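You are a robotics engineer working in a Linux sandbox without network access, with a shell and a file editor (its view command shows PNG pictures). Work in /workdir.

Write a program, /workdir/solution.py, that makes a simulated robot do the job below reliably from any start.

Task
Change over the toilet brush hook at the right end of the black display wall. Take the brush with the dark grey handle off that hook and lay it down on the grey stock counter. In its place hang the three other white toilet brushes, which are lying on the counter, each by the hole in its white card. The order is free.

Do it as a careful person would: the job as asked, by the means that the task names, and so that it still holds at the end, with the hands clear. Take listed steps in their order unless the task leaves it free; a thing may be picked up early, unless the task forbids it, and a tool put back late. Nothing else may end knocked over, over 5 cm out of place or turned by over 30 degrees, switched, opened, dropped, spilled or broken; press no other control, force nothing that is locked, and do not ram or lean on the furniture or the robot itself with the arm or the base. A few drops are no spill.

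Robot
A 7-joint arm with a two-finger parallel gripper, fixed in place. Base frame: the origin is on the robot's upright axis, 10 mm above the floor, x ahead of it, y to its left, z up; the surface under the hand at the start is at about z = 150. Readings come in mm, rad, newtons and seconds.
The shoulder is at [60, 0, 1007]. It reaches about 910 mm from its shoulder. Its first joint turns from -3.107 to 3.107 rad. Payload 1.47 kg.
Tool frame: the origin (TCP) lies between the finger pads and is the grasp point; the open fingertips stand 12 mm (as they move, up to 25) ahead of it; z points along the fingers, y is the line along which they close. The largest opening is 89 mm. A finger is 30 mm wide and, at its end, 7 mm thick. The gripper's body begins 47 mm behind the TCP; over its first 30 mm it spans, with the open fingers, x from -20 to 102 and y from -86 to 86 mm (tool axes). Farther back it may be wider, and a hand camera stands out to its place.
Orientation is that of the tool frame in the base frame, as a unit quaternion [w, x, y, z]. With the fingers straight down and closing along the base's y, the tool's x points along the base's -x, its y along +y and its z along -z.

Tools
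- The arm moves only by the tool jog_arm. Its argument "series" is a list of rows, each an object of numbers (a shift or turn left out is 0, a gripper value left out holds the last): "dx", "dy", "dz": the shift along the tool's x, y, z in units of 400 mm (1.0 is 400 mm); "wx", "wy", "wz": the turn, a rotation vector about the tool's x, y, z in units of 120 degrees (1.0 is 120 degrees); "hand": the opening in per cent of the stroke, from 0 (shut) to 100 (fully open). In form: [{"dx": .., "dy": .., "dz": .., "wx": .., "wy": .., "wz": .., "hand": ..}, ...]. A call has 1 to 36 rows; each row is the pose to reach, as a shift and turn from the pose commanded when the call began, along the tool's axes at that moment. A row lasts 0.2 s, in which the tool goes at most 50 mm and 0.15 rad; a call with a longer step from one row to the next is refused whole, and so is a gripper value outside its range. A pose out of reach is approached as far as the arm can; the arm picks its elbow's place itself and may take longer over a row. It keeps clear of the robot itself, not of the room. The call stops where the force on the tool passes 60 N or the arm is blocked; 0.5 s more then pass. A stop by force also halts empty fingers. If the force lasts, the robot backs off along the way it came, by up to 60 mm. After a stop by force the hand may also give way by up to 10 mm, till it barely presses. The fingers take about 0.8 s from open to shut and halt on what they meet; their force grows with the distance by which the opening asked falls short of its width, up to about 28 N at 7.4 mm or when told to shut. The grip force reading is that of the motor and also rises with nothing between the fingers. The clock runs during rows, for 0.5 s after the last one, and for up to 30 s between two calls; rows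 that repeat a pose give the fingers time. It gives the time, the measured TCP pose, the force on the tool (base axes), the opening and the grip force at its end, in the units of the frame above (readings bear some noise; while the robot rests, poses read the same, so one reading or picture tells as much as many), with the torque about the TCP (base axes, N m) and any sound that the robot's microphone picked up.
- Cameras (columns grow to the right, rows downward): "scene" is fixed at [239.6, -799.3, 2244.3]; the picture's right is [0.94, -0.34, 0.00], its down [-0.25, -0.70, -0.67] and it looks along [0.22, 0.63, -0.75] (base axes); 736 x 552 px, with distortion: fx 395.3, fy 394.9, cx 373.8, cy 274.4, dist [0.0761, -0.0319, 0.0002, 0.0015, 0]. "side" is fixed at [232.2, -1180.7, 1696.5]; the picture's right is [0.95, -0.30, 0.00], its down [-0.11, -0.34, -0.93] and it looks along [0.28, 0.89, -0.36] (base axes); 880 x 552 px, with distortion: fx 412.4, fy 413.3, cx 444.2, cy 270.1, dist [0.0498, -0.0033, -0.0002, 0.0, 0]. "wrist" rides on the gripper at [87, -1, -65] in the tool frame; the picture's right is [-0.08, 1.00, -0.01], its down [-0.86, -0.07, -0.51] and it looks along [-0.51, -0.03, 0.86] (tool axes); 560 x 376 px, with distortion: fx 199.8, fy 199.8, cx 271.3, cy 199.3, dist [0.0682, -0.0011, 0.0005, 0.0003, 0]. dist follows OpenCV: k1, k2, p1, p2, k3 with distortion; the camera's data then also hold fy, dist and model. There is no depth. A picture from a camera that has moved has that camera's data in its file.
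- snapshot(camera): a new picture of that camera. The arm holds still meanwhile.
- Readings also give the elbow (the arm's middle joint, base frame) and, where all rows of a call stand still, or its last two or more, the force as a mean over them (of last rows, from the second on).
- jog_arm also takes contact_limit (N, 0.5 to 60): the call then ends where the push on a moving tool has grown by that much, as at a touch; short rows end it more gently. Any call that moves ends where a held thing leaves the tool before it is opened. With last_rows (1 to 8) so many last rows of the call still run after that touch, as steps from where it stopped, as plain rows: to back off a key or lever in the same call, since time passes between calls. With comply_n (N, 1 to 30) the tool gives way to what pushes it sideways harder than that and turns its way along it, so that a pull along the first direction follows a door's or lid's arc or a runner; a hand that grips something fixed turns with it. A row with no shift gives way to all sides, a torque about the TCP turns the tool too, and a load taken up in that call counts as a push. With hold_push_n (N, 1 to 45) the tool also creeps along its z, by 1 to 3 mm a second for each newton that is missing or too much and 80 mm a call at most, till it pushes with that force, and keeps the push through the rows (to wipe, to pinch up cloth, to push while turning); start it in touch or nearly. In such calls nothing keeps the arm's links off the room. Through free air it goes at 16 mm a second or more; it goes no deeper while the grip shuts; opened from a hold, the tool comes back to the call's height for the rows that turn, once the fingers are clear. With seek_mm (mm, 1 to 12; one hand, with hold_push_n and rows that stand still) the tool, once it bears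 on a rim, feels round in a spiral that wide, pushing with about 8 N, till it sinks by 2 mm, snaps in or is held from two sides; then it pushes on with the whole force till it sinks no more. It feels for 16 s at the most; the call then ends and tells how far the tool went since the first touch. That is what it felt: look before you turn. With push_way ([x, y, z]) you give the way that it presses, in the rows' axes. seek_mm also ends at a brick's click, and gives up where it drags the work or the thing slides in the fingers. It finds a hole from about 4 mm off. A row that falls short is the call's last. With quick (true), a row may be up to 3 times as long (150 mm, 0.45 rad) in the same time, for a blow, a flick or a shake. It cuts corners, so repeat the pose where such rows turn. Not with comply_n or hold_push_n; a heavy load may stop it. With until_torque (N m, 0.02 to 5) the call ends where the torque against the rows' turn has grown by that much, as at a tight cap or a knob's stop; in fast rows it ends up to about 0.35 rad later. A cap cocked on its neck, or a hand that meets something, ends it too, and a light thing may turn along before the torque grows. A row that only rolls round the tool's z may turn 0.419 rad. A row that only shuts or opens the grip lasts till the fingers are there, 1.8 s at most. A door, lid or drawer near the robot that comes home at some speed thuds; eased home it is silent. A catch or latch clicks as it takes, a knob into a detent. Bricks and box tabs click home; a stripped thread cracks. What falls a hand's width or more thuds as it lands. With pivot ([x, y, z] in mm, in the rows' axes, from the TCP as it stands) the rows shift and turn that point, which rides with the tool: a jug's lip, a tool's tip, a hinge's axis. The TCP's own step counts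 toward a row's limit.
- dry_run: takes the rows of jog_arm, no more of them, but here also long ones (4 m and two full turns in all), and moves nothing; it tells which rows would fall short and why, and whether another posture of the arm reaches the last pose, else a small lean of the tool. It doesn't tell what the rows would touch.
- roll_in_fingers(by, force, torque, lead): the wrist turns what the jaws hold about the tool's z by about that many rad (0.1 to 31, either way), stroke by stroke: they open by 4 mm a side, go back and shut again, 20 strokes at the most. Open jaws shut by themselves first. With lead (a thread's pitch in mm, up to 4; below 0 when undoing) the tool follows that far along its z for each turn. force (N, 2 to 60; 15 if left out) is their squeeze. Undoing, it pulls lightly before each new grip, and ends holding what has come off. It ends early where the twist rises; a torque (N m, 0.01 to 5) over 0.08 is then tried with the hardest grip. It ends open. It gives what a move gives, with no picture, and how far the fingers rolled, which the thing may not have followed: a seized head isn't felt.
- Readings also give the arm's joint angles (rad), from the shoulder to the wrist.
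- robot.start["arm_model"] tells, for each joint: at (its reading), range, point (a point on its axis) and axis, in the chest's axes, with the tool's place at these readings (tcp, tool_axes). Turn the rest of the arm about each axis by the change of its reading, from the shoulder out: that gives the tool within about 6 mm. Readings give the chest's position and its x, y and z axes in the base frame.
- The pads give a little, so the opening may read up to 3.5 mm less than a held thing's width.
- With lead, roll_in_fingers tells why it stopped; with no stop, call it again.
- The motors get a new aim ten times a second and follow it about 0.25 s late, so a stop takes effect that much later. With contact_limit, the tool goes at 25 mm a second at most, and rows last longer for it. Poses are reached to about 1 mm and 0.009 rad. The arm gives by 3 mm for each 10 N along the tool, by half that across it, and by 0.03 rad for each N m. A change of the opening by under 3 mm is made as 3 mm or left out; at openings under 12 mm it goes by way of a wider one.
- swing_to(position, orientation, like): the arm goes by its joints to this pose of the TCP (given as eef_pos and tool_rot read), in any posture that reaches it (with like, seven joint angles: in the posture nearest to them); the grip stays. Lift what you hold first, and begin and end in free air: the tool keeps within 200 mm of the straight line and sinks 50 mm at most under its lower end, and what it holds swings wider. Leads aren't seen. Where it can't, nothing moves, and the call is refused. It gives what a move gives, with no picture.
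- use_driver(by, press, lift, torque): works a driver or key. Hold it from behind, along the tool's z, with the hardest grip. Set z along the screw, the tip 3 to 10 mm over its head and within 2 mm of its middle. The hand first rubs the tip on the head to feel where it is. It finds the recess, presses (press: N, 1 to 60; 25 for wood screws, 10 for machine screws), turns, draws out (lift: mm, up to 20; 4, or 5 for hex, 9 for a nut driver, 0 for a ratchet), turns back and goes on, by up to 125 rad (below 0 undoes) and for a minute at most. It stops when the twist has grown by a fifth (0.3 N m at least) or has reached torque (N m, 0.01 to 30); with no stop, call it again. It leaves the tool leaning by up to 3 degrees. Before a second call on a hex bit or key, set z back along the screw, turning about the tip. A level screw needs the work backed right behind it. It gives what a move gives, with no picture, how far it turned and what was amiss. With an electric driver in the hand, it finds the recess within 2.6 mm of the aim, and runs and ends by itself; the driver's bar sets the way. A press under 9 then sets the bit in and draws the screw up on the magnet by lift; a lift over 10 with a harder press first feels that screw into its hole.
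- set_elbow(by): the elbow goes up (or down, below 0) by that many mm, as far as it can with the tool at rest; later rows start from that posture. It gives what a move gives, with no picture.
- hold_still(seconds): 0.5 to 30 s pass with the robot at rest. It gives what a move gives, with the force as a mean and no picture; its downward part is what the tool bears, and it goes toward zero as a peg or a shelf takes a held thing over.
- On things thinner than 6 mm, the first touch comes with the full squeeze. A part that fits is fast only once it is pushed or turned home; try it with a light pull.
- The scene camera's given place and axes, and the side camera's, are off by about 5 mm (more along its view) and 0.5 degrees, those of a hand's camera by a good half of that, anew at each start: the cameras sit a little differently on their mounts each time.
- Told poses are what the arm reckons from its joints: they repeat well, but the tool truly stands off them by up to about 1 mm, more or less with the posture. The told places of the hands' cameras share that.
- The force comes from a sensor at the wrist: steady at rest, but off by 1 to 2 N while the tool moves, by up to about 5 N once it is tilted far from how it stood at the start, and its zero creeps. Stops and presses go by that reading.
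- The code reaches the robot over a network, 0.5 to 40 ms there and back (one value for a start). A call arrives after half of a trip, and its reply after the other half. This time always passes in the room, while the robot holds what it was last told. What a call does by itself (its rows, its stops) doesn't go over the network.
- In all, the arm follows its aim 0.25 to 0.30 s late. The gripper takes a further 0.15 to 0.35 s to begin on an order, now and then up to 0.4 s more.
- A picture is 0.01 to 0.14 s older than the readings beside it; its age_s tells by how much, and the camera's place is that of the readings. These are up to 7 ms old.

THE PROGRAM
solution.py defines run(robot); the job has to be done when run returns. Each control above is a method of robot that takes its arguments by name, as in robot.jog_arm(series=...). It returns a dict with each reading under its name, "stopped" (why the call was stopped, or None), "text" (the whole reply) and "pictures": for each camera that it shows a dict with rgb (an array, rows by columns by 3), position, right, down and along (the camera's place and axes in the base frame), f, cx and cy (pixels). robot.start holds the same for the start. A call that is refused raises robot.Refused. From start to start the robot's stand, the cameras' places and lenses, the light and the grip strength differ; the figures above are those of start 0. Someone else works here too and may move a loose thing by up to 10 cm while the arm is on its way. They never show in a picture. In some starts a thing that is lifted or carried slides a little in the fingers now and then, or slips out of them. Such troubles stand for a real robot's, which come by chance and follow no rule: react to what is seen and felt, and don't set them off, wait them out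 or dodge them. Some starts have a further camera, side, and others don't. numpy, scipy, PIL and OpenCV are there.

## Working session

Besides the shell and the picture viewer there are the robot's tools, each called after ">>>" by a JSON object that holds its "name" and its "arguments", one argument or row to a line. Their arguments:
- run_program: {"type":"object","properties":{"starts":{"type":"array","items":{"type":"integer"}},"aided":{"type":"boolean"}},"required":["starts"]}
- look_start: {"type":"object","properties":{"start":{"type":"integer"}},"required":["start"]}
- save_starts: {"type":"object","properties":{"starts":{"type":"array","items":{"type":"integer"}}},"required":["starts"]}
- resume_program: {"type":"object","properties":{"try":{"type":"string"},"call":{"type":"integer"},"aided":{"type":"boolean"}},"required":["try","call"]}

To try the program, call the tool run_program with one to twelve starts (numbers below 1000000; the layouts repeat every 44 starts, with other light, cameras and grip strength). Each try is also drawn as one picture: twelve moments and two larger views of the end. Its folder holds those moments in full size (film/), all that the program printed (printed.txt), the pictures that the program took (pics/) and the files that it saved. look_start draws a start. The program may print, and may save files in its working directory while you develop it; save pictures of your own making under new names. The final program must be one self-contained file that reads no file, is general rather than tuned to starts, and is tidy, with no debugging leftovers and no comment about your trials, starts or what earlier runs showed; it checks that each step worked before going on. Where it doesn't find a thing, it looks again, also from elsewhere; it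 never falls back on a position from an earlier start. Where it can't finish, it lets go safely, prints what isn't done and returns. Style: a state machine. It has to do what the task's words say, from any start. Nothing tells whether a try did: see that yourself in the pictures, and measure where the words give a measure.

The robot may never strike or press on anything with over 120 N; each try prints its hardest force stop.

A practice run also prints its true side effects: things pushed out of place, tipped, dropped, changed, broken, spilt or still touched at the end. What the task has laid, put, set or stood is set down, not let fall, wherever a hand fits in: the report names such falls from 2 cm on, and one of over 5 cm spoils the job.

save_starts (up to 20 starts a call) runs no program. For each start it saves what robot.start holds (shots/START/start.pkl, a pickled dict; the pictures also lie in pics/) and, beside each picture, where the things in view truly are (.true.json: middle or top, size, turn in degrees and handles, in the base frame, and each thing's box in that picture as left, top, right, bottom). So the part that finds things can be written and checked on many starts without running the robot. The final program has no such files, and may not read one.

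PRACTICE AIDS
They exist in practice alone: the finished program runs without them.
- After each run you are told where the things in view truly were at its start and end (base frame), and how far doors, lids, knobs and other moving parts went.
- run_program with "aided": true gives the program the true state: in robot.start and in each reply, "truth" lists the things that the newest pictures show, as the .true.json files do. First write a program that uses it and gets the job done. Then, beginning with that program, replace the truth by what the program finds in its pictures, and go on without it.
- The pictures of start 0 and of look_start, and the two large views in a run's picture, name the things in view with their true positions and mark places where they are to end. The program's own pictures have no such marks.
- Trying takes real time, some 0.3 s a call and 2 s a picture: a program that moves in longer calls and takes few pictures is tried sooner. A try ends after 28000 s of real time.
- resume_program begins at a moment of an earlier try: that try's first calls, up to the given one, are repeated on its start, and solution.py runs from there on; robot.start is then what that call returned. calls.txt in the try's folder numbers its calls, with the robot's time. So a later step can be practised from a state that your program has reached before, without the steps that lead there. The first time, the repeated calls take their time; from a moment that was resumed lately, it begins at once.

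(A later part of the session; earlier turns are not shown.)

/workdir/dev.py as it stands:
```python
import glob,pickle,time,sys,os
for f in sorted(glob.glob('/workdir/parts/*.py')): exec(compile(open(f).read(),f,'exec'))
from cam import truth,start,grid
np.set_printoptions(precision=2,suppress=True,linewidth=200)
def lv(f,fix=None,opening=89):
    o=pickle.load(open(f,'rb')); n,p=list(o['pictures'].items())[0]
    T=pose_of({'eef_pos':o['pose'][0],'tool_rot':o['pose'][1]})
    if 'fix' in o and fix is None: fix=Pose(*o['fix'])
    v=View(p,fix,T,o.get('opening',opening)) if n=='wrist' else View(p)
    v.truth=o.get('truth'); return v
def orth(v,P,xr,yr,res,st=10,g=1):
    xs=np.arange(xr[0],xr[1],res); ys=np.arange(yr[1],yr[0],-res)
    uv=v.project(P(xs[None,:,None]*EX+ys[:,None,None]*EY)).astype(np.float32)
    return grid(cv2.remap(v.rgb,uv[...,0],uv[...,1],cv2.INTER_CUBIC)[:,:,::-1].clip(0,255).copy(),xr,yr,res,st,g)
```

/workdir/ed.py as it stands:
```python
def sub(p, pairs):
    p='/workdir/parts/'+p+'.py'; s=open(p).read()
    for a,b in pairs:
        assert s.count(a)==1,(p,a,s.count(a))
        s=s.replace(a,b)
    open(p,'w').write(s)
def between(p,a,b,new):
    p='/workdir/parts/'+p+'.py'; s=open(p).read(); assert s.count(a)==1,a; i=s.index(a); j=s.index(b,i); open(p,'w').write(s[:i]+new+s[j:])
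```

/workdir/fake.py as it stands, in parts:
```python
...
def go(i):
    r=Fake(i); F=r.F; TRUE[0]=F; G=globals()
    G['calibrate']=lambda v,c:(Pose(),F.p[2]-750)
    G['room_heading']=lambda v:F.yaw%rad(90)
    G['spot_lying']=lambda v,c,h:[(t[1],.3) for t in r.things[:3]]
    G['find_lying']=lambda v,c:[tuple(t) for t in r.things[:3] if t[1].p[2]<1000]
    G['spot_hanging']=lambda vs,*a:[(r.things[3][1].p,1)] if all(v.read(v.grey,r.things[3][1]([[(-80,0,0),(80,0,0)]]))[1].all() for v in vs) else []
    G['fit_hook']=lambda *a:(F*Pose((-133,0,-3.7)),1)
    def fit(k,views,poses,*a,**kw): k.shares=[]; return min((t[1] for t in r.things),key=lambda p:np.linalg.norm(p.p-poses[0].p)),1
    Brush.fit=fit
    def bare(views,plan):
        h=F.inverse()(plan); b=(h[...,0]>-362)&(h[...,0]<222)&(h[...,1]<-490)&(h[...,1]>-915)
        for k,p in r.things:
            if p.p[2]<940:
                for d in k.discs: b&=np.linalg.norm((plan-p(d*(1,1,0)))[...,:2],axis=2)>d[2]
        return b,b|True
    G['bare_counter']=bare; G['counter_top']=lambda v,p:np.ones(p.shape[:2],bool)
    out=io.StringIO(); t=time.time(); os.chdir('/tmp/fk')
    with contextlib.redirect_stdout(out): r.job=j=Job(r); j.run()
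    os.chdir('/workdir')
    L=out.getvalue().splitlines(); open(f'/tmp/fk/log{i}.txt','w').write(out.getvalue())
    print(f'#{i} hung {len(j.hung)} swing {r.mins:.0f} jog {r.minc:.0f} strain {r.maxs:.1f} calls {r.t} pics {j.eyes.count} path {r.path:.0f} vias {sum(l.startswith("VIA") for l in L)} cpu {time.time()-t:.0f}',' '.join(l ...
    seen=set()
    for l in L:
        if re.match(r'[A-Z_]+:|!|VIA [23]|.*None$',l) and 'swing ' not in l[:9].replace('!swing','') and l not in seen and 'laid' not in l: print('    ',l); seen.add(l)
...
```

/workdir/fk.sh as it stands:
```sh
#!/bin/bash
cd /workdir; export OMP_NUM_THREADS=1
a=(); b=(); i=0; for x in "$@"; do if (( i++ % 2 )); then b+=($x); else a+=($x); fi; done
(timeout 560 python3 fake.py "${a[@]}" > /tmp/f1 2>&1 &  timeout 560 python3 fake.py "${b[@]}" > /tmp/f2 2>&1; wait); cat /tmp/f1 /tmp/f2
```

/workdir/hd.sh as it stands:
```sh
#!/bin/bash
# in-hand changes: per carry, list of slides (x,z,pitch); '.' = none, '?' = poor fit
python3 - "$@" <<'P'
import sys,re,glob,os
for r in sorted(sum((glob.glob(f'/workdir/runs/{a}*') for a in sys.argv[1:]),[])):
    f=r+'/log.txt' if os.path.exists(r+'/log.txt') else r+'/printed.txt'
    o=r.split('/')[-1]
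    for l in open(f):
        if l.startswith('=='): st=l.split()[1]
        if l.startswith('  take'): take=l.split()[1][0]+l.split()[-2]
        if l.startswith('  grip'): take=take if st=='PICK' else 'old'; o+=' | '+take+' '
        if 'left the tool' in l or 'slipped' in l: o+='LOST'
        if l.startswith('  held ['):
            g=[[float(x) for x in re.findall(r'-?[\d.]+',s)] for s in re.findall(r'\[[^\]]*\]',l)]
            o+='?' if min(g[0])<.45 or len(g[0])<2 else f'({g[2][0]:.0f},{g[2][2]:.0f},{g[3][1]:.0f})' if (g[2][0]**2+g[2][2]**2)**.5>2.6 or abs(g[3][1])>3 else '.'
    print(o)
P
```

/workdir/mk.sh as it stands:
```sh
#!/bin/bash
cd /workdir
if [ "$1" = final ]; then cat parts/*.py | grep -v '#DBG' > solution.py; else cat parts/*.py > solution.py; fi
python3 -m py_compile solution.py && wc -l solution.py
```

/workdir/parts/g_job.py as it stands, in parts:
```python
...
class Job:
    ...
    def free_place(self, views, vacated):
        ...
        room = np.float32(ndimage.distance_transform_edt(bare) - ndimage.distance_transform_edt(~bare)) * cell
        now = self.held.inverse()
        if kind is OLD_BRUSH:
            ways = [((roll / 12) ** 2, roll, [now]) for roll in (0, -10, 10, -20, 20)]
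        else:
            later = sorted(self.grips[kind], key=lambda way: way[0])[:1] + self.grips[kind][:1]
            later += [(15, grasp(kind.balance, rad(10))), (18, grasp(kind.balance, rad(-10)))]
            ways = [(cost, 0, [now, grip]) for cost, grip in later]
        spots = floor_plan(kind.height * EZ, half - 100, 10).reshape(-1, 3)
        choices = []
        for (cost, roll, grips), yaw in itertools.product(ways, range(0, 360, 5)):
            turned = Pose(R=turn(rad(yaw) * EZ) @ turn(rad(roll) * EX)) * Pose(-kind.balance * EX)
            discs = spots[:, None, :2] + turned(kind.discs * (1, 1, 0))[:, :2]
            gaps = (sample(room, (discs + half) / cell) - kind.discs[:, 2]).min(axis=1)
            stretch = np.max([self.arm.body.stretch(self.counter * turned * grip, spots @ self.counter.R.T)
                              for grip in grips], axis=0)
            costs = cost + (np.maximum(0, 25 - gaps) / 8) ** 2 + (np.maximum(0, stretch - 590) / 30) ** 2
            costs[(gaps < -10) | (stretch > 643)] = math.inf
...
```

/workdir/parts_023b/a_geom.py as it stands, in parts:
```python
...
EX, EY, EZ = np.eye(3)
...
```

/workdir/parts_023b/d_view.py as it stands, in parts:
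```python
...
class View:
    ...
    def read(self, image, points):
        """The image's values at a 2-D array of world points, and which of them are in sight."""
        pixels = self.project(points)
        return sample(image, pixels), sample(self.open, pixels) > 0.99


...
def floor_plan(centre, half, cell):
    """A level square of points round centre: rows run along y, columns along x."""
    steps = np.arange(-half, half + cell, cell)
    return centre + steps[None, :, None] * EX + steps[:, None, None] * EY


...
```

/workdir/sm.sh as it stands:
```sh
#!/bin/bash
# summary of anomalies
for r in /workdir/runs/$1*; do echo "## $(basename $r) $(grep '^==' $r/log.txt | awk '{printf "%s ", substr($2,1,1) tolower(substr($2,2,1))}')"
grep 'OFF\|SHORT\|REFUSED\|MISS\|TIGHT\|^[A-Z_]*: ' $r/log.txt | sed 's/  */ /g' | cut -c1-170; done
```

View /workdir/v/a.png

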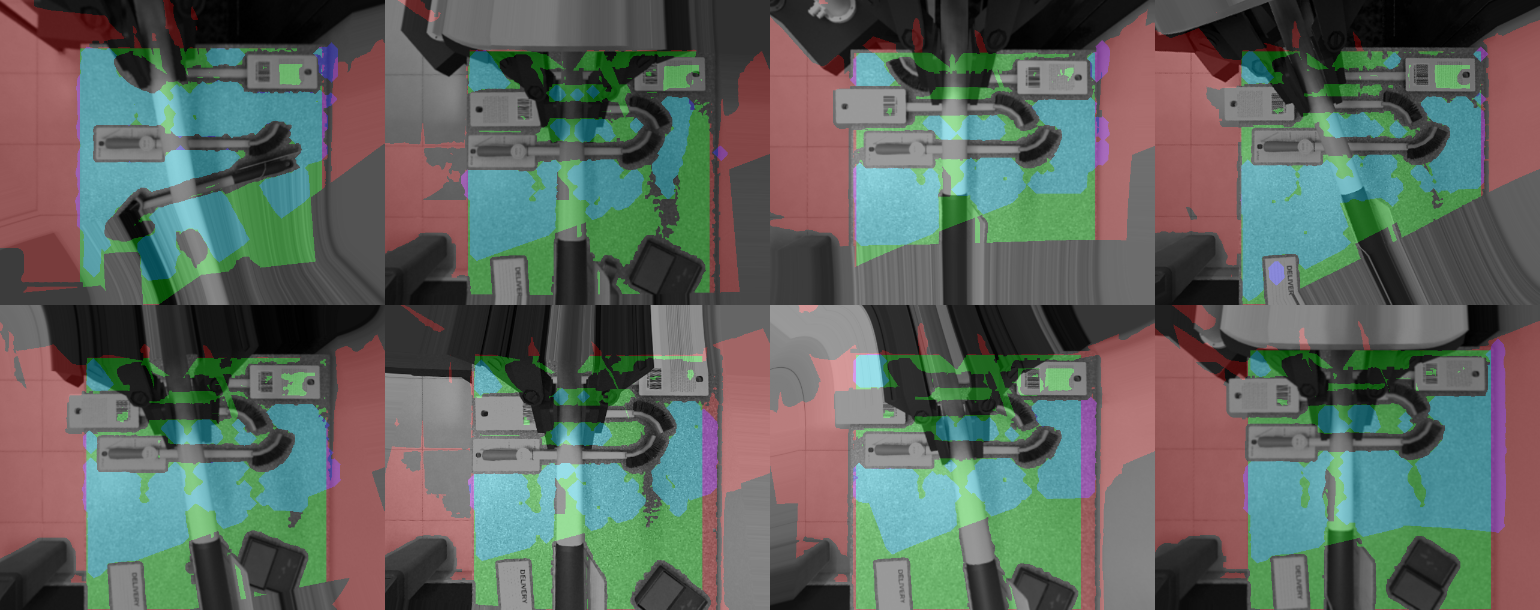

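```bash
cd /workdir && python3 - <<'E'
from ed import *
sub('g_job',[("""        spots = floor_plan(kind.height * EZ, half - 100, 10).reshape(-1, 3)
""","""        well_inside = ndimage.distance_transform_edt(self.top) * cell > 60
        spots = floor_plan(kind.height * EZ, half, cell)[::7, ::7][well_inside[::7, ::7]]
""")])
s=open('fake.py').read().replace("np.ones(p.shape[:2],bool)","np.pad(np.ones(np.array(p.shape[:2])-100,bool),50)"); open('fake.py','w').write(s)
E
./mk.sh; ./fk.sh 1 2 5 7 8 9 10 11 12 16 23 25 26 27 29 30 32 33 37 38 | grep -v 'VIA 2'
```

```text
1410 solution.py
#1 hung 3 swing 13 jog 22 strain 3.8 calls 283 pics 72 path 73 vias 16 cpu 21 40 T 40 T 10 F 40 T []
#5 hung 3 swing 19 jog 19 strain 4.4 calls 301 pics 80 path 75 vias 14 cpu 23 40 T 0 Fa 40 T -15  40 T []
#8 hung 3 swing 10 jog 22 strain 4.1 calls 277 pics 72 path 75 vias 16 cpu 20 40 T 40 T 10 F 40 T []
     !swing clearance 10 HANG k 0 box 2 sphere 18 [ 172. -559. -619.] 10 call 159
#10 hung 3 swing 14 jog 20 strain 4.3 calls 291 pics 72 path 75 vias 17 cpu 25 40 T 40 T 0 Fa 40 T []
#12 hung 3 swing 17 jog 20 strain 3.4 calls 282 pics 72 path 65 vias 14 cpu 21 40 T 30 T 0 Fa 40 T []
#23 hung 3 swing 16 jog 21 strain 4.1 calls 264 pics 72 path 64 vias 13 cpu 19 40 T 35 T -5 F 40 T []
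#26 hung 3 swing 18 jog 22 strain 3.8 calls 301 pics 80 path 72 vias 14 cpu 23 40 T 10 F 40 T -15  40 T []
#29 hung 3 swing 13 jog 23 strain 4.3 calls 271 pics 72 path 62 vias 12 cpu 20 40 T 25 T -15  40 T []
#32 hung 3 swing 14 jog 20 strain 4.1 calls 304 pics 80 path 74 vias 14 cpu 23 40 T 10 F 40 T -20  40 T []
#37 hung 3 swing 20 jog 24 strain 4.4 calls 260 pics 64 path 66 vias 20 cpu 23 40 T 40 T 30 T []
#2 hung 3 swing 12 jog 21 strain 4.4 calls 268 pics 72 path 68 vias 16 cpu 21 40 T 40 T 5 Fa 40 T []
#7 hung 3 swing 18 jog 20 strain 4.4 calls 270 pics 72 path 67 vias 14 cpu 20 40 T 35 T 0 Fa 40 T []
#9 hung 3 swing 11 jog 20 strain 4.2 calls 293 pics 72 path 69 vias 13 cpu 19 40 T 35 T 0 Fa 40 T []
#11 hung 3 swing 18 jog 21 strain 4.4 calls 286 pics 72 path 71 vias 14 cpu 21 40 T 40 T -5 F 40 T []
#16 hung 3 swing 19 jog 21 strain 4.1 calls 297 pics 80 path 74 vias 12 cpu 22 40 T 5 Fa 40 T -25  40 T []
#25 hung 3 swing 20 jog 24 strain 4.2 calls 247 pics 64 path 61 vias 16 cpu 21 40 T 30 T 25 T []
#27 hung 3 swing 13 jog 22 strain 4.1 calls 268 pics 72 path 62 vias 12 cpu 20 40 T 25 T -10  40 T []
#30 hung 3 swing 15 jog 20 strain 3.5 calls 271 pics 72 path 65 vias 13 cpu 20 40 T 35 T 0 Fa 40 T []
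#33 hung 3 swing 10 jog 21 strain 4.1 calls 296 pics 80 path 77 vias 15 cpu 22 40 T 10 F 40 T 5 Fa 40 T []
     !swing clearance 10 HANG k 0 box 2 sphere 18 [ 172. -558. -619.] 10 call 105
#38 hung 3 swing 14 jog 22 strain 3.4 calls 312 pics 72 path 84 vias 17 cpu 28 45 T 45 T 10 F 45 T []
```

>>> {"name": "run_program", "arguments": {
  "starts": [177,178,181,184,186,192,201,205,213,214,209,136]
}}

```text
start 177: the program ran to its end; ended at 468 s after 348 calls; force stops 0; side effects: none; picture: runs/033_start177/film.png
truly, at the start (base frame, mm): rim brush middle [512.0, 298.0, 1449.0], turned -93.0 degrees; orange-handled curved toilet brush middle [474.0, -408.0, 916.0], turned 87.0 degrees; brush hook top [622.0, 309.0, 1652.0], turned -93.0 degrees; orange-handled curved toilet brush middle [549.0, -241.0, 915.0], turned 87.0 degrees; brown-handled curved toilet brush middle [419.0, -313.0, 914.0], turned -93.0 degrees
truly, at the end (base frame, mm): rim brush middle [484.0, -597.0, 918.0], turned -93.0 degrees; orange-handled curved toilet brush middle [517.0, 311.0, 1434.0], turned -93.0 degrees; brush hook top [622.0, 309.0, 1652.0], turned -93.0 degrees; orange-handled curved toilet brush middle [571.0, 314.0, 1434.0], turned 87.0 degrees; brown-handled curved toilet brush middle [617.0, 311.0, 1433.0], turned 87.0 degrees; light switch rocker middle [805.0, -450.0, 1236.0], turned to 7.0 degrees (shut -7.0, open 7.0)
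truly, parts that move: light switch rocker turns from -7 (shut) to 7 (open) degrees: 7 at the start, 7 to 7 on the way, 7 at the end; top stock counter drawer slides from 0 (shut) to 475 (open) mm: 0 at the start, 0 to 0 on the way, 0 at the end; second stock counter drawer slides from 0 (shut) to 475 (open) mm: 0 at the start, 0 to 0 on the way, 0 at the end; brush ticket holder turns from 0 (shut) to 80 (open) degrees: 0 at the start, 0 to 0 on the way, 0 at the end; squeegee ticket holder turns from 0 (shut) to 120 (open) degrees: 0 at the start, 0 to 0 on the way, 0 at the end; second squeegee ticket holder turns from 0 (shut) to 120 (open) degrees: 0 at the start, 0 to 0 on the way, 0 at the end; mop ticket holder turns from 0 (shut) to 120 (open) degrees: 0 at the start, 0 to 0 on the way, 0 at the end
Done: the hook is changed over.

start 178: the program ran to its end; ended at 500 s after 370 calls; force stops 0; side effects: none; picture: runs/033_start178/film.png
truly, at the start (base frame, mm): rim brush middle [497.0, 331.0, 1464.0], turned -88.0 degrees; stock counter worktop top [575.0, -781.0, 917.0], turned -88.0 degrees; orange-handled curved toilet brush middle [523.0, -376.0, 930.0], turned 92.0 degrees; brush hook top [606.0, 351.0, 1667.0], turned -88.0 degrees; orange-handled curved toilet brush middle [582.0, -203.0, 929.0], turned 92.0 degrees; brown-handled curved toilet brush middle [459.0, -287.0, 928.0], turned -88.0 degrees
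truly, at the end (base frame, mm): rim brush middle [565.0, -604.0, 932.0], turned -97.0 degrees; stock counter worktop top [575.0, -781.0, 917.0], turned -88.0 degrees; orange-handled curved toilet brush middle [501.0, 344.0, 1448.0], turned -87.0 degrees; brush hook top [606.0, 351.0, 1667.0], turned -88.0 degrees; orange-handled curved toilet brush middle [552.0, 352.0, 1448.0], turned 93.0 degrees; brown-handled curved toilet brush middle [598.0, 354.0, 1447.0], turned 93.0 degrees; light switch rocker middle [856.0, -389.0, 1250.0], turned to 7.0 degrees (shut -7.0, open 7.0)
truly, parts that move: top stock counter drawer slides from 0 (shut) to 475 (open) mm: 0 at the start, 0 to 0 on the way, 0 at the end; light switch rocker turns from -7 (shut) to 7 (open) degrees: 7 at the start, 7 to 7 on the way, 7 at the end; brush ticket holder turns from 0 (shut) to 80 (open) degrees: 15.6 at the start, 15.6 to 15.6 on the way, 15.6 at the end; squeegee ticket holder turns from 0 (shut) to 120 (open) degrees: 0 at the start, 0 to 0 on the way, 0 at the end; mop ticket holder turns from 0 (shut) to 120 (open) degrees: 0 at the start, 0 to 0 on the way, 0 at the end; second stock counter drawer slides from 0 (shut) to 475 (open) mm: 0 at the start, 0 to 0 on the way, 0 at the end; third stock counter drawer slides from 0 (shut) to 475 (open) mm: 0 at the start, 0 to 0 on the way, 0 at the end
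Done: the hook is changed over.

start 181: the program ran to its end; ended at 501 s after 379 calls; force stops 0; side effects: none; picture: runs/033_start181/film.png
truly, at the start (base frame, mm): rim brush middle [557.0, -244.0, 1447.0], turned -139.0 degrees; stock counter worktop top [-266.0, -993.0, 901.0], turned -139.0 degrees; orange-handled curved toilet brush middle [-12.0, -682.0, 913.0], turned 41.0 degrees; brush hook top [641.0, -316.0, 1650.0], turned -139.0 degrees; orange-handled curved toilet brush middle [191.0, -641.0, 912.0], turned 41.0 degrees; brown-handled curved toilet brush middle [67.0, -637.0, 912.0], turned -139.0 degrees
truly, at the end (base frame, mm): rim brush middle [-73.0, -805.0, 915.0], turned -139.0 degrees; stock counter worktop top [-266.0, -993.0, 901.0], turned -139.0 degrees; orange-handled curved toilet brush middle [571.0, -238.0, 1431.0], turned -139.0 degrees; brush hook top [641.0, -316.0, 1650.0], turned -139.0 degrees; orange-handled curved toilet brush middle [640.0, -311.0, 1431.0], turned 41.0 degrees; brown-handled curved toilet brush middle [607.0, -273.0, 1431.0], turned 41.0 degrees; light switch rocker middle [216.0, -971.0, 1233.0], turned to 7.0 degrees (shut -7.0, open 7.0)
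truly, parts that move: light switch rocker turns from -7 (shut) to 7 (open) degrees: 7 at the start, 7 to 7 on the way, 7 at the end; top stock counter drawer slides from 0 (shut) to 475 (open) mm: 0 at the start, 0 to 0 on the way, 0 at the end; brush ticket holder turns from 0 (shut) to 80 (open) degrees: 8.4 at the start, 8.4 to 8.4 on the way, 8.4 at the end; squeegee ticket holder turns from 0 (shut) to 120 (open) degrees: 0 at the start, 0 to 0 on the way, 0 at the end; second squeegee ticket holder turns from 0 (shut) to 120 (open) degrees: 0 at the start, 0 to 0 on the way, 0 at the end; mop ticket holder turns from 0 (shut) to 120 (open) degrees: 0 at the start, 0 to 0 on the way, 0 at the end; second stock counter drawer slides from 0 (shut) to 475 (open) mm: 0 at the start, 0 to 0 on the way, 0 at the end; third stock counter drawer slides from 0 (shut) to 475 (open) mm: 0 at the start, 0 to 0 on the way, 0 at the end
Done: the hook is changed over.

start 184: the program ran to its end; ended at 513 s after 366 calls; force stops 0; side effects: none; picture: runs/033_start184/film.png
truly, at the start (base frame, mm): rim brush middle [483.0, 368.0, 1462.0], turned -87.0 degrees; stock counter worktop top [583.0, -741.0, 916.0], turned -87.0 degrees; orange-handled curved toilet brush middle [523.0, -338.0, 929.0], turned 93.0 degrees; brush hook top [591.0, 391.0, 1665.0], turned -87.0 degrees; orange-handled curved toilet brush middle [579.0, -164.0, 927.0], turned 93.0 degrees; brown-handled curved toilet brush middle [457.0, -250.0, 927.0], turned -86.0 degrees
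truly, at the end (base frame, mm): rim brush middle [541.0, -523.0, 931.0], turned -76.0 degrees; stock counter worktop top [583.0, -741.0, 916.0], turned -87.0 degrees; orange-handled curved toilet brush middle [486.0, 382.0, 1446.0], turned -86.0 degrees; brush hook top [591.0, 391.0, 1665.0], turned -87.0 degrees; orange-handled curved toilet brush middle [538.0, 391.0, 1446.0], turned 94.0 degrees; brown-handled curved toilet brush middle [584.0, 393.0, 1446.0], turned 94.0 degrees; light switch rocker middle [856.0, -343.0, 1248.0], turned to 7.0 degrees (shut -7.0, open 7.0)
truly, parts that move: top stock counter drawer slides from 0 (shut) to 475 (open) mm: 0 at the start, 0 to 0 on the way, 0 at the end; light switch rocker turns from -7 (shut) to 7 (open) degrees: 7 at the start, 7 to 7 on the way, 7 at the end; brush ticket holder turns from 0 (shut) to 80 (open) degrees: 11.9 at the start, 11.9 to 11.9 on the way, 11.9 at the end; squeegee ticket holder turns from 0 (shut) to 120 (open) degrees: 0 at the start, 0 to 0 on the way, 0 at the end; second squeegee ticket holder turns from 0 (shut) to 120 (open) degrees: 0 at the start, 0 to 0 on the way, 0 at the end; mop ticket holder turns from 0 (shut) to 120 (open) degrees: 0 at the start, 0 to 0 on the way, 0 at the end; second stock counter drawer slides from 0 (shut) to 475 (open) mm: 0 at the start, 0 to 0 on the way, 0 at the end
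Done: the hook is changed over.

start 186: the program ran to its end; ended at 492 s after 373 calls; force stops 0; side effects: none; picture: runs/033_start186/film.png
truly, at the start (base frame, mm): rim brush middle [465.0, 148.0, 1464.0], turned -97.0 degrees; orange-handled curved toilet brush middle [376.0, -553.0, 931.0], turned 83.0 degrees; brush hook top [575.0, 151.0, 1667.0], turned -97.0 degrees; orange-handled curved toilet brush middle [463.0, -392.0, 929.0], turned 83.0 degrees; brown-handled curved toilet brush middle [327.0, -455.0, 929.0], turned -97.0 degrees
truly, at the end (base frame, mm): rim brush middle [372.0, -732.0, 933.0], turned -112.0 degrees; orange-handled curved toilet brush middle [473.0, 161.0, 1448.0], turned -96.0 degrees; brush hook top [575.0, 151.0, 1667.0], turned -97.0 degrees; orange-handled curved toilet brush middle [571.0, 155.0, 1448.0], turned 83.0 degrees; brown-handled curved toilet brush middle [523.0, 160.0, 1448.0], turned 83.0 degrees; light switch rocker middle [703.0, -619.0, 1251.0], turned to 7.0 degrees (shut -7.0, open 7.0)
truly, parts that move: light switch rocker turns from -7 (shut) to 7 (open) degrees: 7 at the start, 7 to 7 on the way, 7 at the end; brush ticket holder turns from 0 (shut) to 80 (open) degrees: 0 at the start, 0 to 0 on the way, 0 at the end; squeegee ticket holder turns from 0 (shut) to 120 (open) degrees: 0 at the start, 0 to 0 on the way, 0 at the end; second squeegee ticket holder turns from 0 (shut) to 120 (open) degrees: 0 at the start, 0 to 0 on the way, 0 at the end; mop ticket holder turns from 0 (shut) to 120 (open) degrees: 0 at the start, 0 to 0 on the way, 0 at the end
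Done: the hook is changed over.

start 192: the program ran to its end; ended at 558 s after 426 calls; force stops 0; side effects: none; picture: runs/033_start192/film.png
truly, at the start (base frame, mm): rim brush middle [603.0, 168.0, 1448.0], turned -95.0 degrees; stock counter worktop top [530.0, -944.0, 902.0], turned -95.0 degrees; orange-handled curved toilet brush middle [533.0, -537.0, 915.0], turned 85.0 degrees; brush hook top [713.0, 173.0, 1651.0], turned -95.0 degrees; orange-handled curved toilet brush middle [615.0, -373.0, 914.0], turned 84.0 degrees; brown-handled curved toilet brush middle [481.0, -440.0, 913.0], turned -95.0 degrees
truly, at the end (base frame, mm): rim brush middle [535.0, -751.0, 917.0], turned -101.0 degrees; stock counter worktop top [530.0, -944.0, 902.0], turned -95.0 degrees; orange-handled curved toilet brush middle [608.0, 180.0, 1433.0], turned -95.0 degrees; brush hook top [713.0, 173.0, 1651.0], turned -95.0 degrees; orange-handled curved toilet brush middle [710.0, 175.0, 1433.0], turned 85.0 degrees; brown-handled curved toilet brush middle [659.0, 181.0, 1432.0], turned 85.0 degrees; light switch rocker middle [862.0, -594.0, 1235.0], turned to 7.0 degrees (shut -7.0, open 7.0)
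truly, parts that move: light switch rocker turns from -7 (shut) to 7 (open) degrees: 7 at the start, 7 to 7 on the way, 7 at the end; top stock counter drawer slides from 0 (shut) to 475 (open) mm: 0 at the start, 0 to 0 on the way, 0 at the end; brush ticket holder turns from 0 (shut) to 80 (open) degrees: 0 at the start, 0 to 0 on the way, 0 at the end; squeegee ticket holder turns from 0 (shut) to 120 (open) degrees: 0 at the start, 0 to 0 on the way, 0 at the end; second squeegee ticket holder turns from 0 (shut) to 120 (open) degrees: 0 at the start, 0 to 0 on the way, 0 at the end; mop ticket holder turns from 0 (shut) to 120 (open) degrees: 0 at the start, 0 to 0 on the way, 0 at the end; second stock counter drawer slides from 0 (shut) to 475 (open) mm: 0 at the start, 0 to 0 on the way, 0 at the end
LAY_DOWN: the brush does not come to rest on the counter's top
Done: the hook is changed over.

start 201: the program ran to its end; ended at 544 s after 401 calls; force stops 0; side effects: none; picture: runs/033_start201/film.png
truly, at the start (base frame, mm): rim brush middle [520.0, 265.0, 1465.0], turned -95.0 degrees; stock counter worktop top [444.0, -846.0, 919.0], turned -95.0 degrees; orange-handled curved toilet brush middle [412.0, -445.0, 932.0], turned 84.0 degrees; brush hook top [630.0, 271.0, 1668.0], turned -95.0 degrees; orange-handled curved toilet brush middle [531.0, -275.0, 931.0], turned 84.0 degrees; brown-handled curved toilet brush middle [438.0, -358.0, 930.0], turned -95.0 degrees
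truly, at the end (base frame, mm): rim brush middle [478.0, -617.0, 934.0], turned -95.0 degrees; stock counter worktop top [444.0, -846.0, 919.0], turned -95.0 degrees; orange-handled curved toilet brush middle [524.0, 279.0, 1450.0], turned -96.0 degrees; brush hook top [630.0, 271.0, 1668.0], turned -95.0 degrees; orange-handled curved toilet brush middle [622.0, 274.0, 1450.0], turned 84.0 degrees; brown-handled curved toilet brush middle [574.0, 279.0, 1449.0], turned 84.0 degrees; light switch rocker middle [777.0, -496.0, 1252.0], turned to 7.0 degrees (shut -7.0, open 7.0)
truly, parts that move: top stock counter drawer slides from 0 (shut) to 475 (open) mm: 0 at the start, 0 to 0 on the way, 0 at the end; light switch rocker turns from -7 (shut) to 7 (open) degrees: 7 at the start, 7 to 7 on the way, 7 at the end; brush ticket holder turns from 0 (shut) to 80 (open) degrees: 0 at the start, 0 to 0 on the way, 0 at the end; squeegee ticket holder turns from 0 (shut) to 120 (open) degrees: 0 at the start, 0 to 0 on the way, 0 at the end; second squeegee ticket holder turns from 0 (shut) to 120 (open) degrees: 0 at the start, 0 to 0 on the way, 0 at the end; mop ticket holder turns from 0 (shut) to 120 (open) degrees: 0 at the start, 0 to 0 on the way, 0 at the end; second stock counter drawer slides from 0 (shut) to 475 (open) mm: 0 at the start, 0 to 0 on the way, 0 at the end; third stock counter drawer slides from 0 (shut) to 475 (open) mm: 0 at the start, 0 to 0 on the way, 0 at the end
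Done: the hook is changed over.

start 205: the program ran to its end; ended at 560 s after 418 calls; force stops 0; side effects: none; picture: runs/033_start205/film.png
truly, at the start (base frame, mm): rim brush middle [586.0, -180.0, 1461.0], turned -135.0 degrees; orange-handled curved toilet brush middle [85.0, -679.0, 927.0], turned 45.0 degrees; brush hook top [675.0, -244.0, 1664.0], turned -135.0 degrees; orange-handled curved toilet brush middle [253.0, -604.0, 926.0], turned 45.0 degrees; brown-handled curved toilet brush middle [107.0, -571.0, 925.0], turned -135.0 degrees
truly, at the end (base frame, mm): rim brush middle [-2.0, -781.0, 929.0], turned -135.0 degrees; orange-handled curved toilet brush middle [597.0, -171.0, 1445.0], turned -134.0 degrees; brush hook top [675.0, -244.0, 1664.0], turned -135.0 degrees; orange-handled curved toilet brush middle [673.0, -240.0, 1445.0], turned 46.0 degrees; brown-handled curved toilet brush middle [638.0, -205.0, 1445.0], turned 45.0 degrees; light switch rocker middle [303.0, -931.0, 1247.0], turned to 7.0 degrees (shut -7.0, open 7.0)
truly, parts that move: top stock counter drawer slides from 0 (shut) to 475 (open) mm: 0 at the start, 0 to 0 on the way, 0 at the end; light switch rocker turns from -7 (shut) to 7 (open) degrees: 7 at the start, 7 to 7 on the way, 7 at the end; brush ticket holder turns from 0 (shut) to 80 (open) degrees: 0 at the start, 0 to 0 on the way, 0 at the end; squeegee ticket holder turns from 0 (shut) to 120 (open) degrees: 0 at the start, 0 to 0 on the way, 0 at the end; second squeegee ticket holder turns from 0 (shut) to 120 (open) degrees: 0 at the start, 0 to 0 on the way, 0 at the end; mop ticket holder turns from 0 (shut) to 120 (open) degrees: 0 at the start, 0 to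 0 on the way, 0 at the end; second stock counter drawer slides from 0 (shut) to 475 (open) mm: 0 at the start, 0 to 0 on the way, 0 at the end
PICK: the brush tips in the fingers
Done: the hook is changed over.

start 213: the program ran to its end; ended at 411 s after 311 calls; force stops 0; side effects: none; picture: runs/033_start213/film.png
truly, at the start (base frame, mm): rim brush middle [433.0, 293.0, 1459.0], turned -88.0 degrees; stock counter worktop top [494.0, -819.0, 913.0], turned -88.0 degrees; orange-handled curved toilet brush middle [413.0, -426.0, 926.0], turned 91.0 degrees; brush hook top [542.0, 312.0, 1662.0], turned -88.0 degrees; orange-handled curved toilet brush middle [510.0, -242.0, 924.0], turned 91.0 degrees; brown-handled curved toilet brush middle [429.0, -336.0, 924.0], turned -88.0 degrees
truly, at the end (base frame, mm): rim brush middle [477.0, -570.0, 928.0], turned -89.0 degrees; stock counter worktop top [494.0, -819.0, 913.0], turned -88.0 degrees; orange-handled curved toilet brush middle [434.0, 307.0, 1443.0], turned -89.0 degrees; brush hook top [542.0, 312.0, 1662.0], turned -88.0 degrees; orange-handled curved toilet brush middle [488.0, 313.0, 1443.0], turned 92.0 degrees; brown-handled curved toilet brush middle [534.0, 314.0, 1443.0], turned 91.0 degrees; light switch rocker middle [782.0, -431.0, 1246.0], turned to 7.0 degrees (shut -7.0, open 7.0)
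truly, parts that move: top stock counter drawer slides from 0 (shut) to 475 (open) mm: 0 at the start, 0 to 0 on the way, 0 at the end; light switch rocker turns from -7 (shut) to 7 (open) degrees: 7 at the start, 7 to 7 on the way, 7 at the end; brush ticket holder turns from 0 (shut) to 80 (open) degrees: 0 at the start, 0 to 0 on the way, 0 at the end; squeegee ticket holder turns from 0 (shut) to 120 (open) degrees: -0.4 at the start, -0.4 to -0.4 on the way, -0.4 at the end; second squeegee ticket holder turns from 0 (shut) to 120 (open) degrees: 0 at the start, 0 to 0 on the way, 0 at the end; mop ticket holder turns from 0 (shut) to 120 (open) degrees: 0 at the start, 0 to 0 on the way, 0 at the end; second stock counter drawer slides from 0 (shut) to 475 (open) mm: 0 at the start, 0 to 0 on the way, 0 at the end; third stock counter drawer slides from 0 (shut) to 475 (open) mm: 0 at the start, 0 to 0 on the way, 0 at the end
Done: the hook is changed over.

start 214: the program ran to its end; ended at 588 s after 436 calls; force stops 0; side effects: brush on the floor; picture: runs/033_start214/film.png
truly, at the start (base frame, mm): rim brush middle [398.0, 259.0, 1449.0], turned -85.0 degrees; orange-handled curved toilet brush middle [457.0, -446.0, 916.0], turned 95.0 degrees; brush hook top [505.0, 285.0, 1653.0], turned -85.0 degrees; orange-handled curved toilet brush middle [508.0, -270.0, 915.0], turned 95.0 degrees; brown-handled curved toilet brush middle [389.0, -360.0, 914.0], turned -85.0 degrees
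truly, at the end (base frame, mm): rim brush middle [483.0, -696.0, 918.0], turned -83.0 degrees; orange-handled curved toilet brush middle [-610.0, -691.0, 6.0], turned -75.0 degrees; brush hook top [505.0, 285.0, 1653.0], turned -85.0 degrees; orange-handled curved toilet brush middle [447.0, 283.0, 1434.0], turned 95.0 degrees; brown-handled curved toilet brush middle [500.0, 287.0, 1433.0], turned 95.0 degrees; light switch rocker middle [791.0, -442.0, 1236.0], turned to 7.0 degrees (shut -7.0, open 7.0)
truly, parts that move: light switch rocker turns from -7 (shut) to 7 (open) degrees: 7 at the start, 7 to 7 on the way, 7 at the end; top stock counter drawer slides from 0 (shut) to 475 (open) mm: 0 at the start, 0 to 0 on the way, 0 at the end; brush ticket holder turns from 0 (shut) to 80 (open) degrees: 11.3 at the start, 11.3 to 11.3 on the way, 11.3 at the end; squeegee ticket holder turns from 0 (shut) to 120 (open) degrees: 0 at the start, 0 to 0 on the way, 0 at the end; second squeegee ticket holder turns from 0 (shut) to 120 (open) degrees: 0 at the start, 0 to 0 on the way, 0 at the end; mop ticket holder turns from 0 (shut) to 120 (open) degrees: 0 at the start, 0 to 0 on the way, 0 at the end; second stock counter drawer slides from 0 (shut) to 475 (open) mm: 0 at the start, 0 to 0 on the way, 0 at the end
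HANG: a swing was stopped: the held thing left the tool; the commanded pose is now the measured one
PICK: no new brush is seen on the counter
PICK: no new brush is seen on the counter
PICK: no new brush is seen on the counter
PICK: no new brush is seen on the counter
PICK: no new brush is seen on the counter
PICK: no new brush is seen on the counter
PICK: no new brush is seen on the counter
PICK: there is no free way to a pose
PICK: no new brush is seen on the counter
PICK: no new brush is seen on the counter
Not done: only 2 of the 3 new brushes hang on the hook

start 209: the program ran to its end; ended at 471 s after 364 calls; force stops 0; side effects: brush on the floor; picture: runs/033_start209/film.png
truly, at the start (base frame, mm): rim brush middle [554.0, 233.0, 1450.0], turned -96.0 degrees; stock counter worktop top [478.0, -878.0, 904.0], turned -96.0 degrees; orange-handled curved toilet brush middle [446.0, -478.0, 917.0], turned 84.0 degrees; brush hook top [664.0, 239.0, 1653.0], turned -96.0 degrees; orange-handled curved toilet brush middle [565.0, -307.0, 915.0], turned 84.0 degrees; brown-handled curved toilet brush middle [472.0, -390.0, 915.0], turned -95.0 degrees
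truly, at the end (base frame, mm): rim brush middle [487.0, -646.0, 919.0], turned -95.0 degrees; stock counter worktop top [478.0, -878.0, 904.0], turned -96.0 degrees; orange-handled curved toilet brush middle [445.0, -111.0, 5.0], turned 97.0 degrees; brush hook top [664.0, 239.0, 1653.0], turned -96.0 degrees; orange-handled curved toilet brush middle [660.0, 242.0, 1434.0], turned 85.0 degrees; brown-handled curved toilet brush middle [610.0, 247.0, 1434.0], turned 84.0 degrees; light switch rocker middle [811.0, -529.0, 1236.0], turned to 7.0 degrees (shut -7.0, open 7.0)
truly, parts that move: top stock counter drawer slides from 0 (shut) to 475 (open) mm: 0 at the start, 0 to 0 on the way, 0 at the end; light switch rocker turns from -7 (shut) to 7 (open) degrees: 7 at the start, 7 to 7 on the way, 7 at the end; brush ticket holder turns from 0 (shut) to 80 (open) degrees: 15.7 at the start, 15.7 to 15.7 on the way, 15.7 at the end; squeegee ticket holder turns from 0 (shut) to 120 (open) degrees: 0 at the start, 0 to 0 on the way, 0 at the end; second squeegee ticket holder turns from 0 (shut) to 120 (open) degrees: 0 at the start, 0 to 0 on the way, 0 at the end; mop ticket holder turns from 0 (shut) to 120 (open) degrees: 0 at the start, 0 to 0 on the way, 0 at the end; second stock counter drawer slides from 0 (shut) to 475 (open) mm: 0 at the start, 0 to 0 on the way, 0 at the end; third stock counter drawer slides from 0 (shut) to 475 (open) mm: 0 at the start, 0 to 0 on the way, 0 at the end
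HANG: a swing was stopped: the held thing left the tool; the commanded pose is now the measured one
PICK: no new brush is seen on the counter
PICK: no new brush is seen on the counter
PICK: no new brush is seen on the counter
PICK: no new brush is seen on the counter
PICK: no new brush is seen on the counter
PICK: no new brush is seen on the counter
PICK: no new brush is seen on the counter
PICK: no new brush is seen on the counter
PICK: no new brush is seen on the counter
PICK: no new brush is seen on the counter
Not done: only 2 of the 3 new brushes hang on the hook

start 136: the program ran to its end; ended at 694 s after 493 calls; force stops 0; side effects: none; picture: runs/033_start136/film.png
truly, at the start (base frame, mm): rim brush middle [389.0, 248.0, 1461.0], turned -84.0 degrees; stock counter worktop top [527.0, -856.0, 915.0], turned -84.0 degrees; orange-handled curved toilet brush middle [453.0, -455.0, 928.0], turned 96.0 degrees; brush hook top [496.0, 276.0, 1664.0], turned -84.0 degrees; orange-handled curved toilet brush middle [503.0, -279.0, 927.0], turned 95.0 degrees; brown-handled curved toilet brush middle [384.0, -370.0, 926.0], turned -84.0 degrees
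truly, at the end (base frame, mm): rim brush middle [481.0, -591.0, 930.0], turned -68.0 degrees; stock counter worktop top [527.0, -856.0, 915.0], turned -84.0 degrees; orange-handled curved toilet brush middle [390.0, 262.0, 1446.0], turned -84.0 degrees; brush hook top [496.0, 276.0, 1664.0], turned -84.0 degrees; orange-handled curved toilet brush middle [438.0, 273.0, 1446.0], turned 96.0 degrees; brown-handled curved toilet brush middle [482.0, 277.0, 1445.0], turned 96.0 degrees; light switch rocker middle [787.0, -449.0, 1248.0], turned to 7.0 degrees (shut -7.0, open 7.0)
truly, parts that move: top stock counter drawer slides from 0 (shut) to 475 (open) mm: 0 at the start, 0 to 0 on the way, 0 at the end; light switch rocker turns from -7 (shut) to 7 (open) degrees: 7 at the start, 7 to 7 on the way, 7 at the end; brush ticket holder turns from 0 (shut) to 80 (open) degrees: 0 at the start, 0 to 0 on the way, 0 at the end; squeegee ticket holder turns from 0 (shut) to 120 (open) degrees: 0 at the start, 0 to 0 on the way, 0 at the end; second squeegee ticket holder turns from 0 (shut) to 120 (open) degrees: 0 at the start, 0 to 0 on the way, 0 at the end; mop ticket holder turns from 0 (shut) to 120 (open) degrees: 0 at the start, 0 to 0 on the way, 0 at the end; second stock counter drawer slides from 0 (shut) to 475 (open) mm: 0 at the start, 0 to 0 on the way, 0 at the end
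HANG: the card cannot be brought before the hook
Done: the hook is changed over.
```

```bash
cd /workdir && cp -r parts parts_033; ./sm.sh 033; ./hd.sh 033 | sed 's/old [^|]*//'
```

```text
## 033_start136 Su Fi Un La Me Pi Ha La Me Pi Ha Pi Ha Pi La Pi Ha Ch Ch 
HANG: the card cannot be brought before the hook
 OFF [ 2.09 -1.2 -0.38 1.8 -2.55 1.25 1.02] [-1.8 0.64 0.11 -0.2 0.69 -1.11 0.87]
 OFF [ 1.12 -1.27 -0.56 2.01 -1.67 1.5 1.13] [-0.61 0.38 -0.06 0.02 0.48 -0.59 -0.07]
 OFF [ 1.58 -1.42 -0.04 1.92 -2.61 1.51 1.52] [-0.85 0.19 -0.32 -0.09 0.53 -0.58 0.47]
## 033_start177 Su Fi Un La Me Pi Ha Pi Ha Pi La Pi Ha Ch Ch 
## 033_start178 Su Fi Un La Me Pi Ha Pi Ha Pi La Pi Ha Ch Ch 
## 033_start181 Su Fi Un La Me Pi Ha Pi La Pi Ha Pi La Pi Ha Ch Ch 
 OFF [-1.38 -0.05 0. 1.57 -0.38 1.4 1.07] [ 0.3 -0. -0.29 0. -0.01 0. 0.01]
 OFF [-1.22 -0.01 -0.41 1.42 -0.23 1.13 -0.66] [-0.3 0. 0.3 -0. 0.01 -0. -0.01]
 OFF [-1.11 -0.03 -0.49 1.31 -0.48 1.17 -0.44] [-0.39 0. 0.38 0. 0.02 -0.01 -0.01]
## 033_start184 Su Fi Un La Me Pi Ha Pi Ha Pi La Pi Ha Ch Ch 
 OFF [-0.6 0.05 0. 1.44 0.11 1.29 -0.17] [ 0.29 0. -0.3 -0. 0.02 0. -0.01]
 MISS None
## 033_start186 Su Fi Un La Me Pi Ha Pi Ha Pi La Pi Ha Ch Ch 
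## 033_start192 Su Fi Un La Me Pi Ha Pi La Pi Ha Pi La La Pi La Pi Ha Ch Ch 
 SHORT [-6.59 1.65 -5.86] [-0.01 0.09 0.01] [-0.45 1.02 -0.43 0.72 -0.51 1.73 -1.28]
LAY_DOWN: the brush does not come to rest on the counter's top
## 033_start201 Su Fi Un La Me Pi Ha Pi La Pi Ha Pi La Pi Ha Ch Ch 
## 033_start205 Su Fi Un La Me Pi Ha Pi La Pi Ha Pi Pi La Pi Ha Ch Ch 
PICK: the brush tips in the fingers
## 033_start209 Su Fi Un La Me Pi Ha Pi Ha Pi La Pi Ha Pi Pi Pi Pi Pi Pi Pi Pi Pi Pi 
HANG: a swing was stopped: the held thing left the tool; the commanded pose is now the measured one
PICK: no new brush is seen on the counter
PICK: no new brush is seen on the counter
PICK: no new brush is seen on the counter
PICK: no new brush is seen on the counter
PICK: no new brush is seen on the counter
PICK: no new brush is seen on the counter
PICK: no new brush is seen on the counter
PICK: no new brush is seen on the counter
PICK: no new brush is seen on the counter
PICK: no new brush is seen on the counter
## 033_start213 Su Fi Un La Me Pi Ha Pi Ha Pi Ha Ch Ch 
 OFF [ 1.46 -1.36 -0.3 1.95 -1. 0.79 0.3 ] [-0.37 0.12 -0.07 0.05 0.52 -0.24 -0.3 ]
## 033_start214 Su Fi Un La Me Pi Ha Pi Ha Pi La Pi Ha Pi Pi Pi Pi Pi Pi Pi Pi Pi Pi 
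 OFF [ 1.74 -1.41 0.18 1.84 -2.67 1.47 1.31] [-0.91 0.05 -0.45 -0.1 0.59 -0.59 0.52]
HANG: a swing was stopped: the held thing left the tool; the commanded pose is now the measured one
PICK: no new brush is seen on the counter
PICK: no new brush is seen on the counter
PICK: no new brush is seen on the counter
PICK: no new brush is seen on the counter
PICK: no new brush is seen on the counter
PICK: no new brush is seen on the counter
PICK: no new brush is seen on the counter
 OFF [-2.63 -1.35 0.6 1.94 1. 1.89 -0.28] [ 0.65 0.45 0.09 0.08 -0.51 -0.47 0.41]
 TIGHT -26 [-1.98 -0.9 0.69 2.01 0.49 1.43 0.14]
 OFF [-2.52 -1.17 0.58 1.96 0.81 1.74 -0.14] [ 0.4 0.22 0. 0.04 -0.29 -0.24 0.25]
 TIGHT 4 [-2.12 -0.95 0.58 2. 0.52 1.5 0.12]
 OFF [-2.63 -1.35 0.6 1.94 1. 1.89 -0.28] [ 0.64 0.44 0.09 0.08 -0.5 -0.47 0.41]
 TIGHT -24 [-1.99 -0.91 0.69 2.01 0.49 1.43 0.13]
 TIGHT 4 [-2.11 -0.94 0.59 2. 0.6 1.54 0.05]
 OFF [-2.42 -1.16 0.61 1.96 0.83 1.74 -0.14] [ 0.39 0.23 0. 0.04 -0.29 -0.24 0.25]
 TIGHT -18 [-2.02 -0.93 0.61 2. 0.54 1.49 0.11]
 OFF [-2.63 -1.35 0.6 1.94 1. 1.89 -0.28] [ 0.65 0.45 0.09 0.08 -0.51 -0.47 0.41]
 TIGHT -25 [-1.98 -0.9 0.69 2.01 0.48 1.43 0.14]
 OFF [-2.63 -1.35 0.6 1.94 1. 1.89 -0.28] [ 0.65 0.45 0.09 0.07 -0.51 -0.46 0.42]
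 TIGHT -25 [-1.98 -0.9 0.69 2.01 0.48 1.43 0.14]
 OFF [-2.43 -1.2 0.63 1.96 0.86 1.74 -0.14] [ 0.36 0.23 0.02 0.04 -0.28 -0.24 0.23]
 TIGHT -7 [-2.07 -0.97 0.65 2. 0.58 1.5 0.09]
 OFF [-2.63 -1.35 0.6 1.94 1. 1.89 -0.28] [ 0.63 0.43 0.09 0.07 -0.49 -0.46 0.4 ]
 TIGHT -21 [-2. -0.92 0.69 2.01 0.5 1.44 0.12]
 TIGHT -34 [-1.92 -0.89 0.64 2.02 0.44 1.43 0.18]
 OFF [-2.32 -1.13 0.65 1.97 0.75 1.66 -0.08] [ 0.47 0.28 -0.04 0.05 -0.36 -0.25 0.31]
 TIGHT -35 [-1.85 -0.85 0.61 2.02 0.39 1.42 0.23]
 OFF [-2.47 -1.24 0.62 1.96 0.87 1.78 -0.18] [ 0.5 0.32 0.02 0.06 -0.38 -0.32 0.32]
 TIGHT -28 [-1.97 -0.92 0.65 2.01 0.49 1.46 0.15]
 OFF [-2.63 -1.35 0.6 1.94 1. 1.89 -0.28] [ 0.65 0.45 0.09 0.07 -0.51 -0.46 0.42]
 TIGHT -25 [-1.98 -0.9 0.69 2.01 0.48 1.43 0.14]
 TIGHT 7 [-2.13 -0.93 0.65 2. 0.59 1.53 0.06]
 OFF [-2.42 -1.16 0.63 1.96 0.83 1.74 -0.14] [ 0.39 0.24 0. 0.04 -0.29 -0.25 0.25]
 TIGHT -15 [-2.03 -0.93 0.63 2. 0.54 1.49 0.11]
 OFF [-2.63 -1.35 0.6 1.94 1. 1.89 -0.28] [ 0.65 0.45 0.09 0.07 -0.51 -0.46 0.42]
 TIGHT -25 [-1.98 -0.9 0.69 2.01 0.48 1.43 0.14]
 OFF [-2.47 -1.2 0.63 1.96 0.83 1.74 -0.14] [ 0.49 0.31 -0. 0.05 -0.38 -0.29 0.33]
 TIGHT -24 [-1.98 -0.89 0.63 2.01 0.45 1.45 0.19]
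 OFF [-2.63 -1.35 0.6 1.94 1. 1.89 -0.28] [ 0.65 0.45 0.09 0.07 -0.52 -0.47 0.41]
 TIGHT -25 [-1.98 -0.9 0.69 2.01 0.48 1.43 0.14]
 TIGHT 4 [-2.12 -0.97 0.61 2. 0.55 1.5 0.09]
 TIGHT -33 [-1.96 -0.96 0.58 2. 0.52 1.5 0.12]
 OFF [-2.48 -1.24 0.59 1.96 0.87 1.78 -0.17] [ 0.56 0.33 0.01 0.06 -0.42 -0.34 0.36]
 TIGHT -38 [-1.92 -0.91 0.6 2.01 0.45 1.44 0.18]
 OFF [-2.63 -1.35 0.6 1.94 1. 1.89 -0.28] [ 0.65 0.45 0.09 0.07 -0.51 -0.47 0.42]
 TIGHT -25 [-1.98 -0.9 0.69 2.01 0.48 1.42 0.14]
PICK: there is no free way to a pose
PICK: no new brush is seen on the counter
PICK: no new brush is seen on the counter
033_start136 | | T45 .????(0,-3,5)?? | T45 (1,-4,-2)(2,7,1)(-1,5,2)(-0,3,2). | T45 (0,-3,-2)(-5,6,-2)(-1,4,1).. | F10 ??? | F40 .(-0,6,2)...
033_start177 | | T40 (2,-2,-1)(-1,6,-0)... | T40 (1,4,-1).... | F10 ??? | F40 .(4,2,-0).(-3,-0,0).
033_start178 | | T40 .(3,6,-7)... | T40 .(0,6,-0)... | F10 ... | F40 .....
033_start181 | | T40 ..... | T0 ??? | T40 ..... | F-15 ??? | F40 .....
033_start184 | | T40 .(-9,2,-10)... | T40 .(-3,4,-2).(-3,2,-1)(-3,4,-2)... | F10 ??. | F40 .(2,2,-2)...
033_start186 | | T40 ..... | T40 ..... | F0 (0,-3,-1).. | F40 .....
033_start192 | | T40 ..... | T5 ??? | T40 .(-4,5,-4)... | F-25 ????? | F0 ??? | F40 .....
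033_start201 | | T40 (1,-3,-2)(0,2,-7)(-0,8,4)(-1,4,2). | T10 ??? | T40 (-0,-3,-1)(-1,8,-6)(-5,3,-1).. | F10 ??? | F40 .(-3,4,-0)...
033_start205 | | T40 .(-0,3,2)... | T10 ??? | T40 ..... | F-15 ? | F-15 ??? | F40 .....
033_start209 | | T40 ..... | T25 (2,2,-4)(-6,4,-1)... | F5 ..(0,-4,-2) | F40 (5,-3,-2)LOST
033_start213 | | T40 (3,-2,-3)(-0,3,-2)... | T40 .(1,5,-6)... | F30 .(-7,0,-1)...
033_start214 | | T45 (1,-2,-9)(-6,3,-4)... | T45 .(-7,-4,-18)... | F10 ??? | F45 .LOST
```

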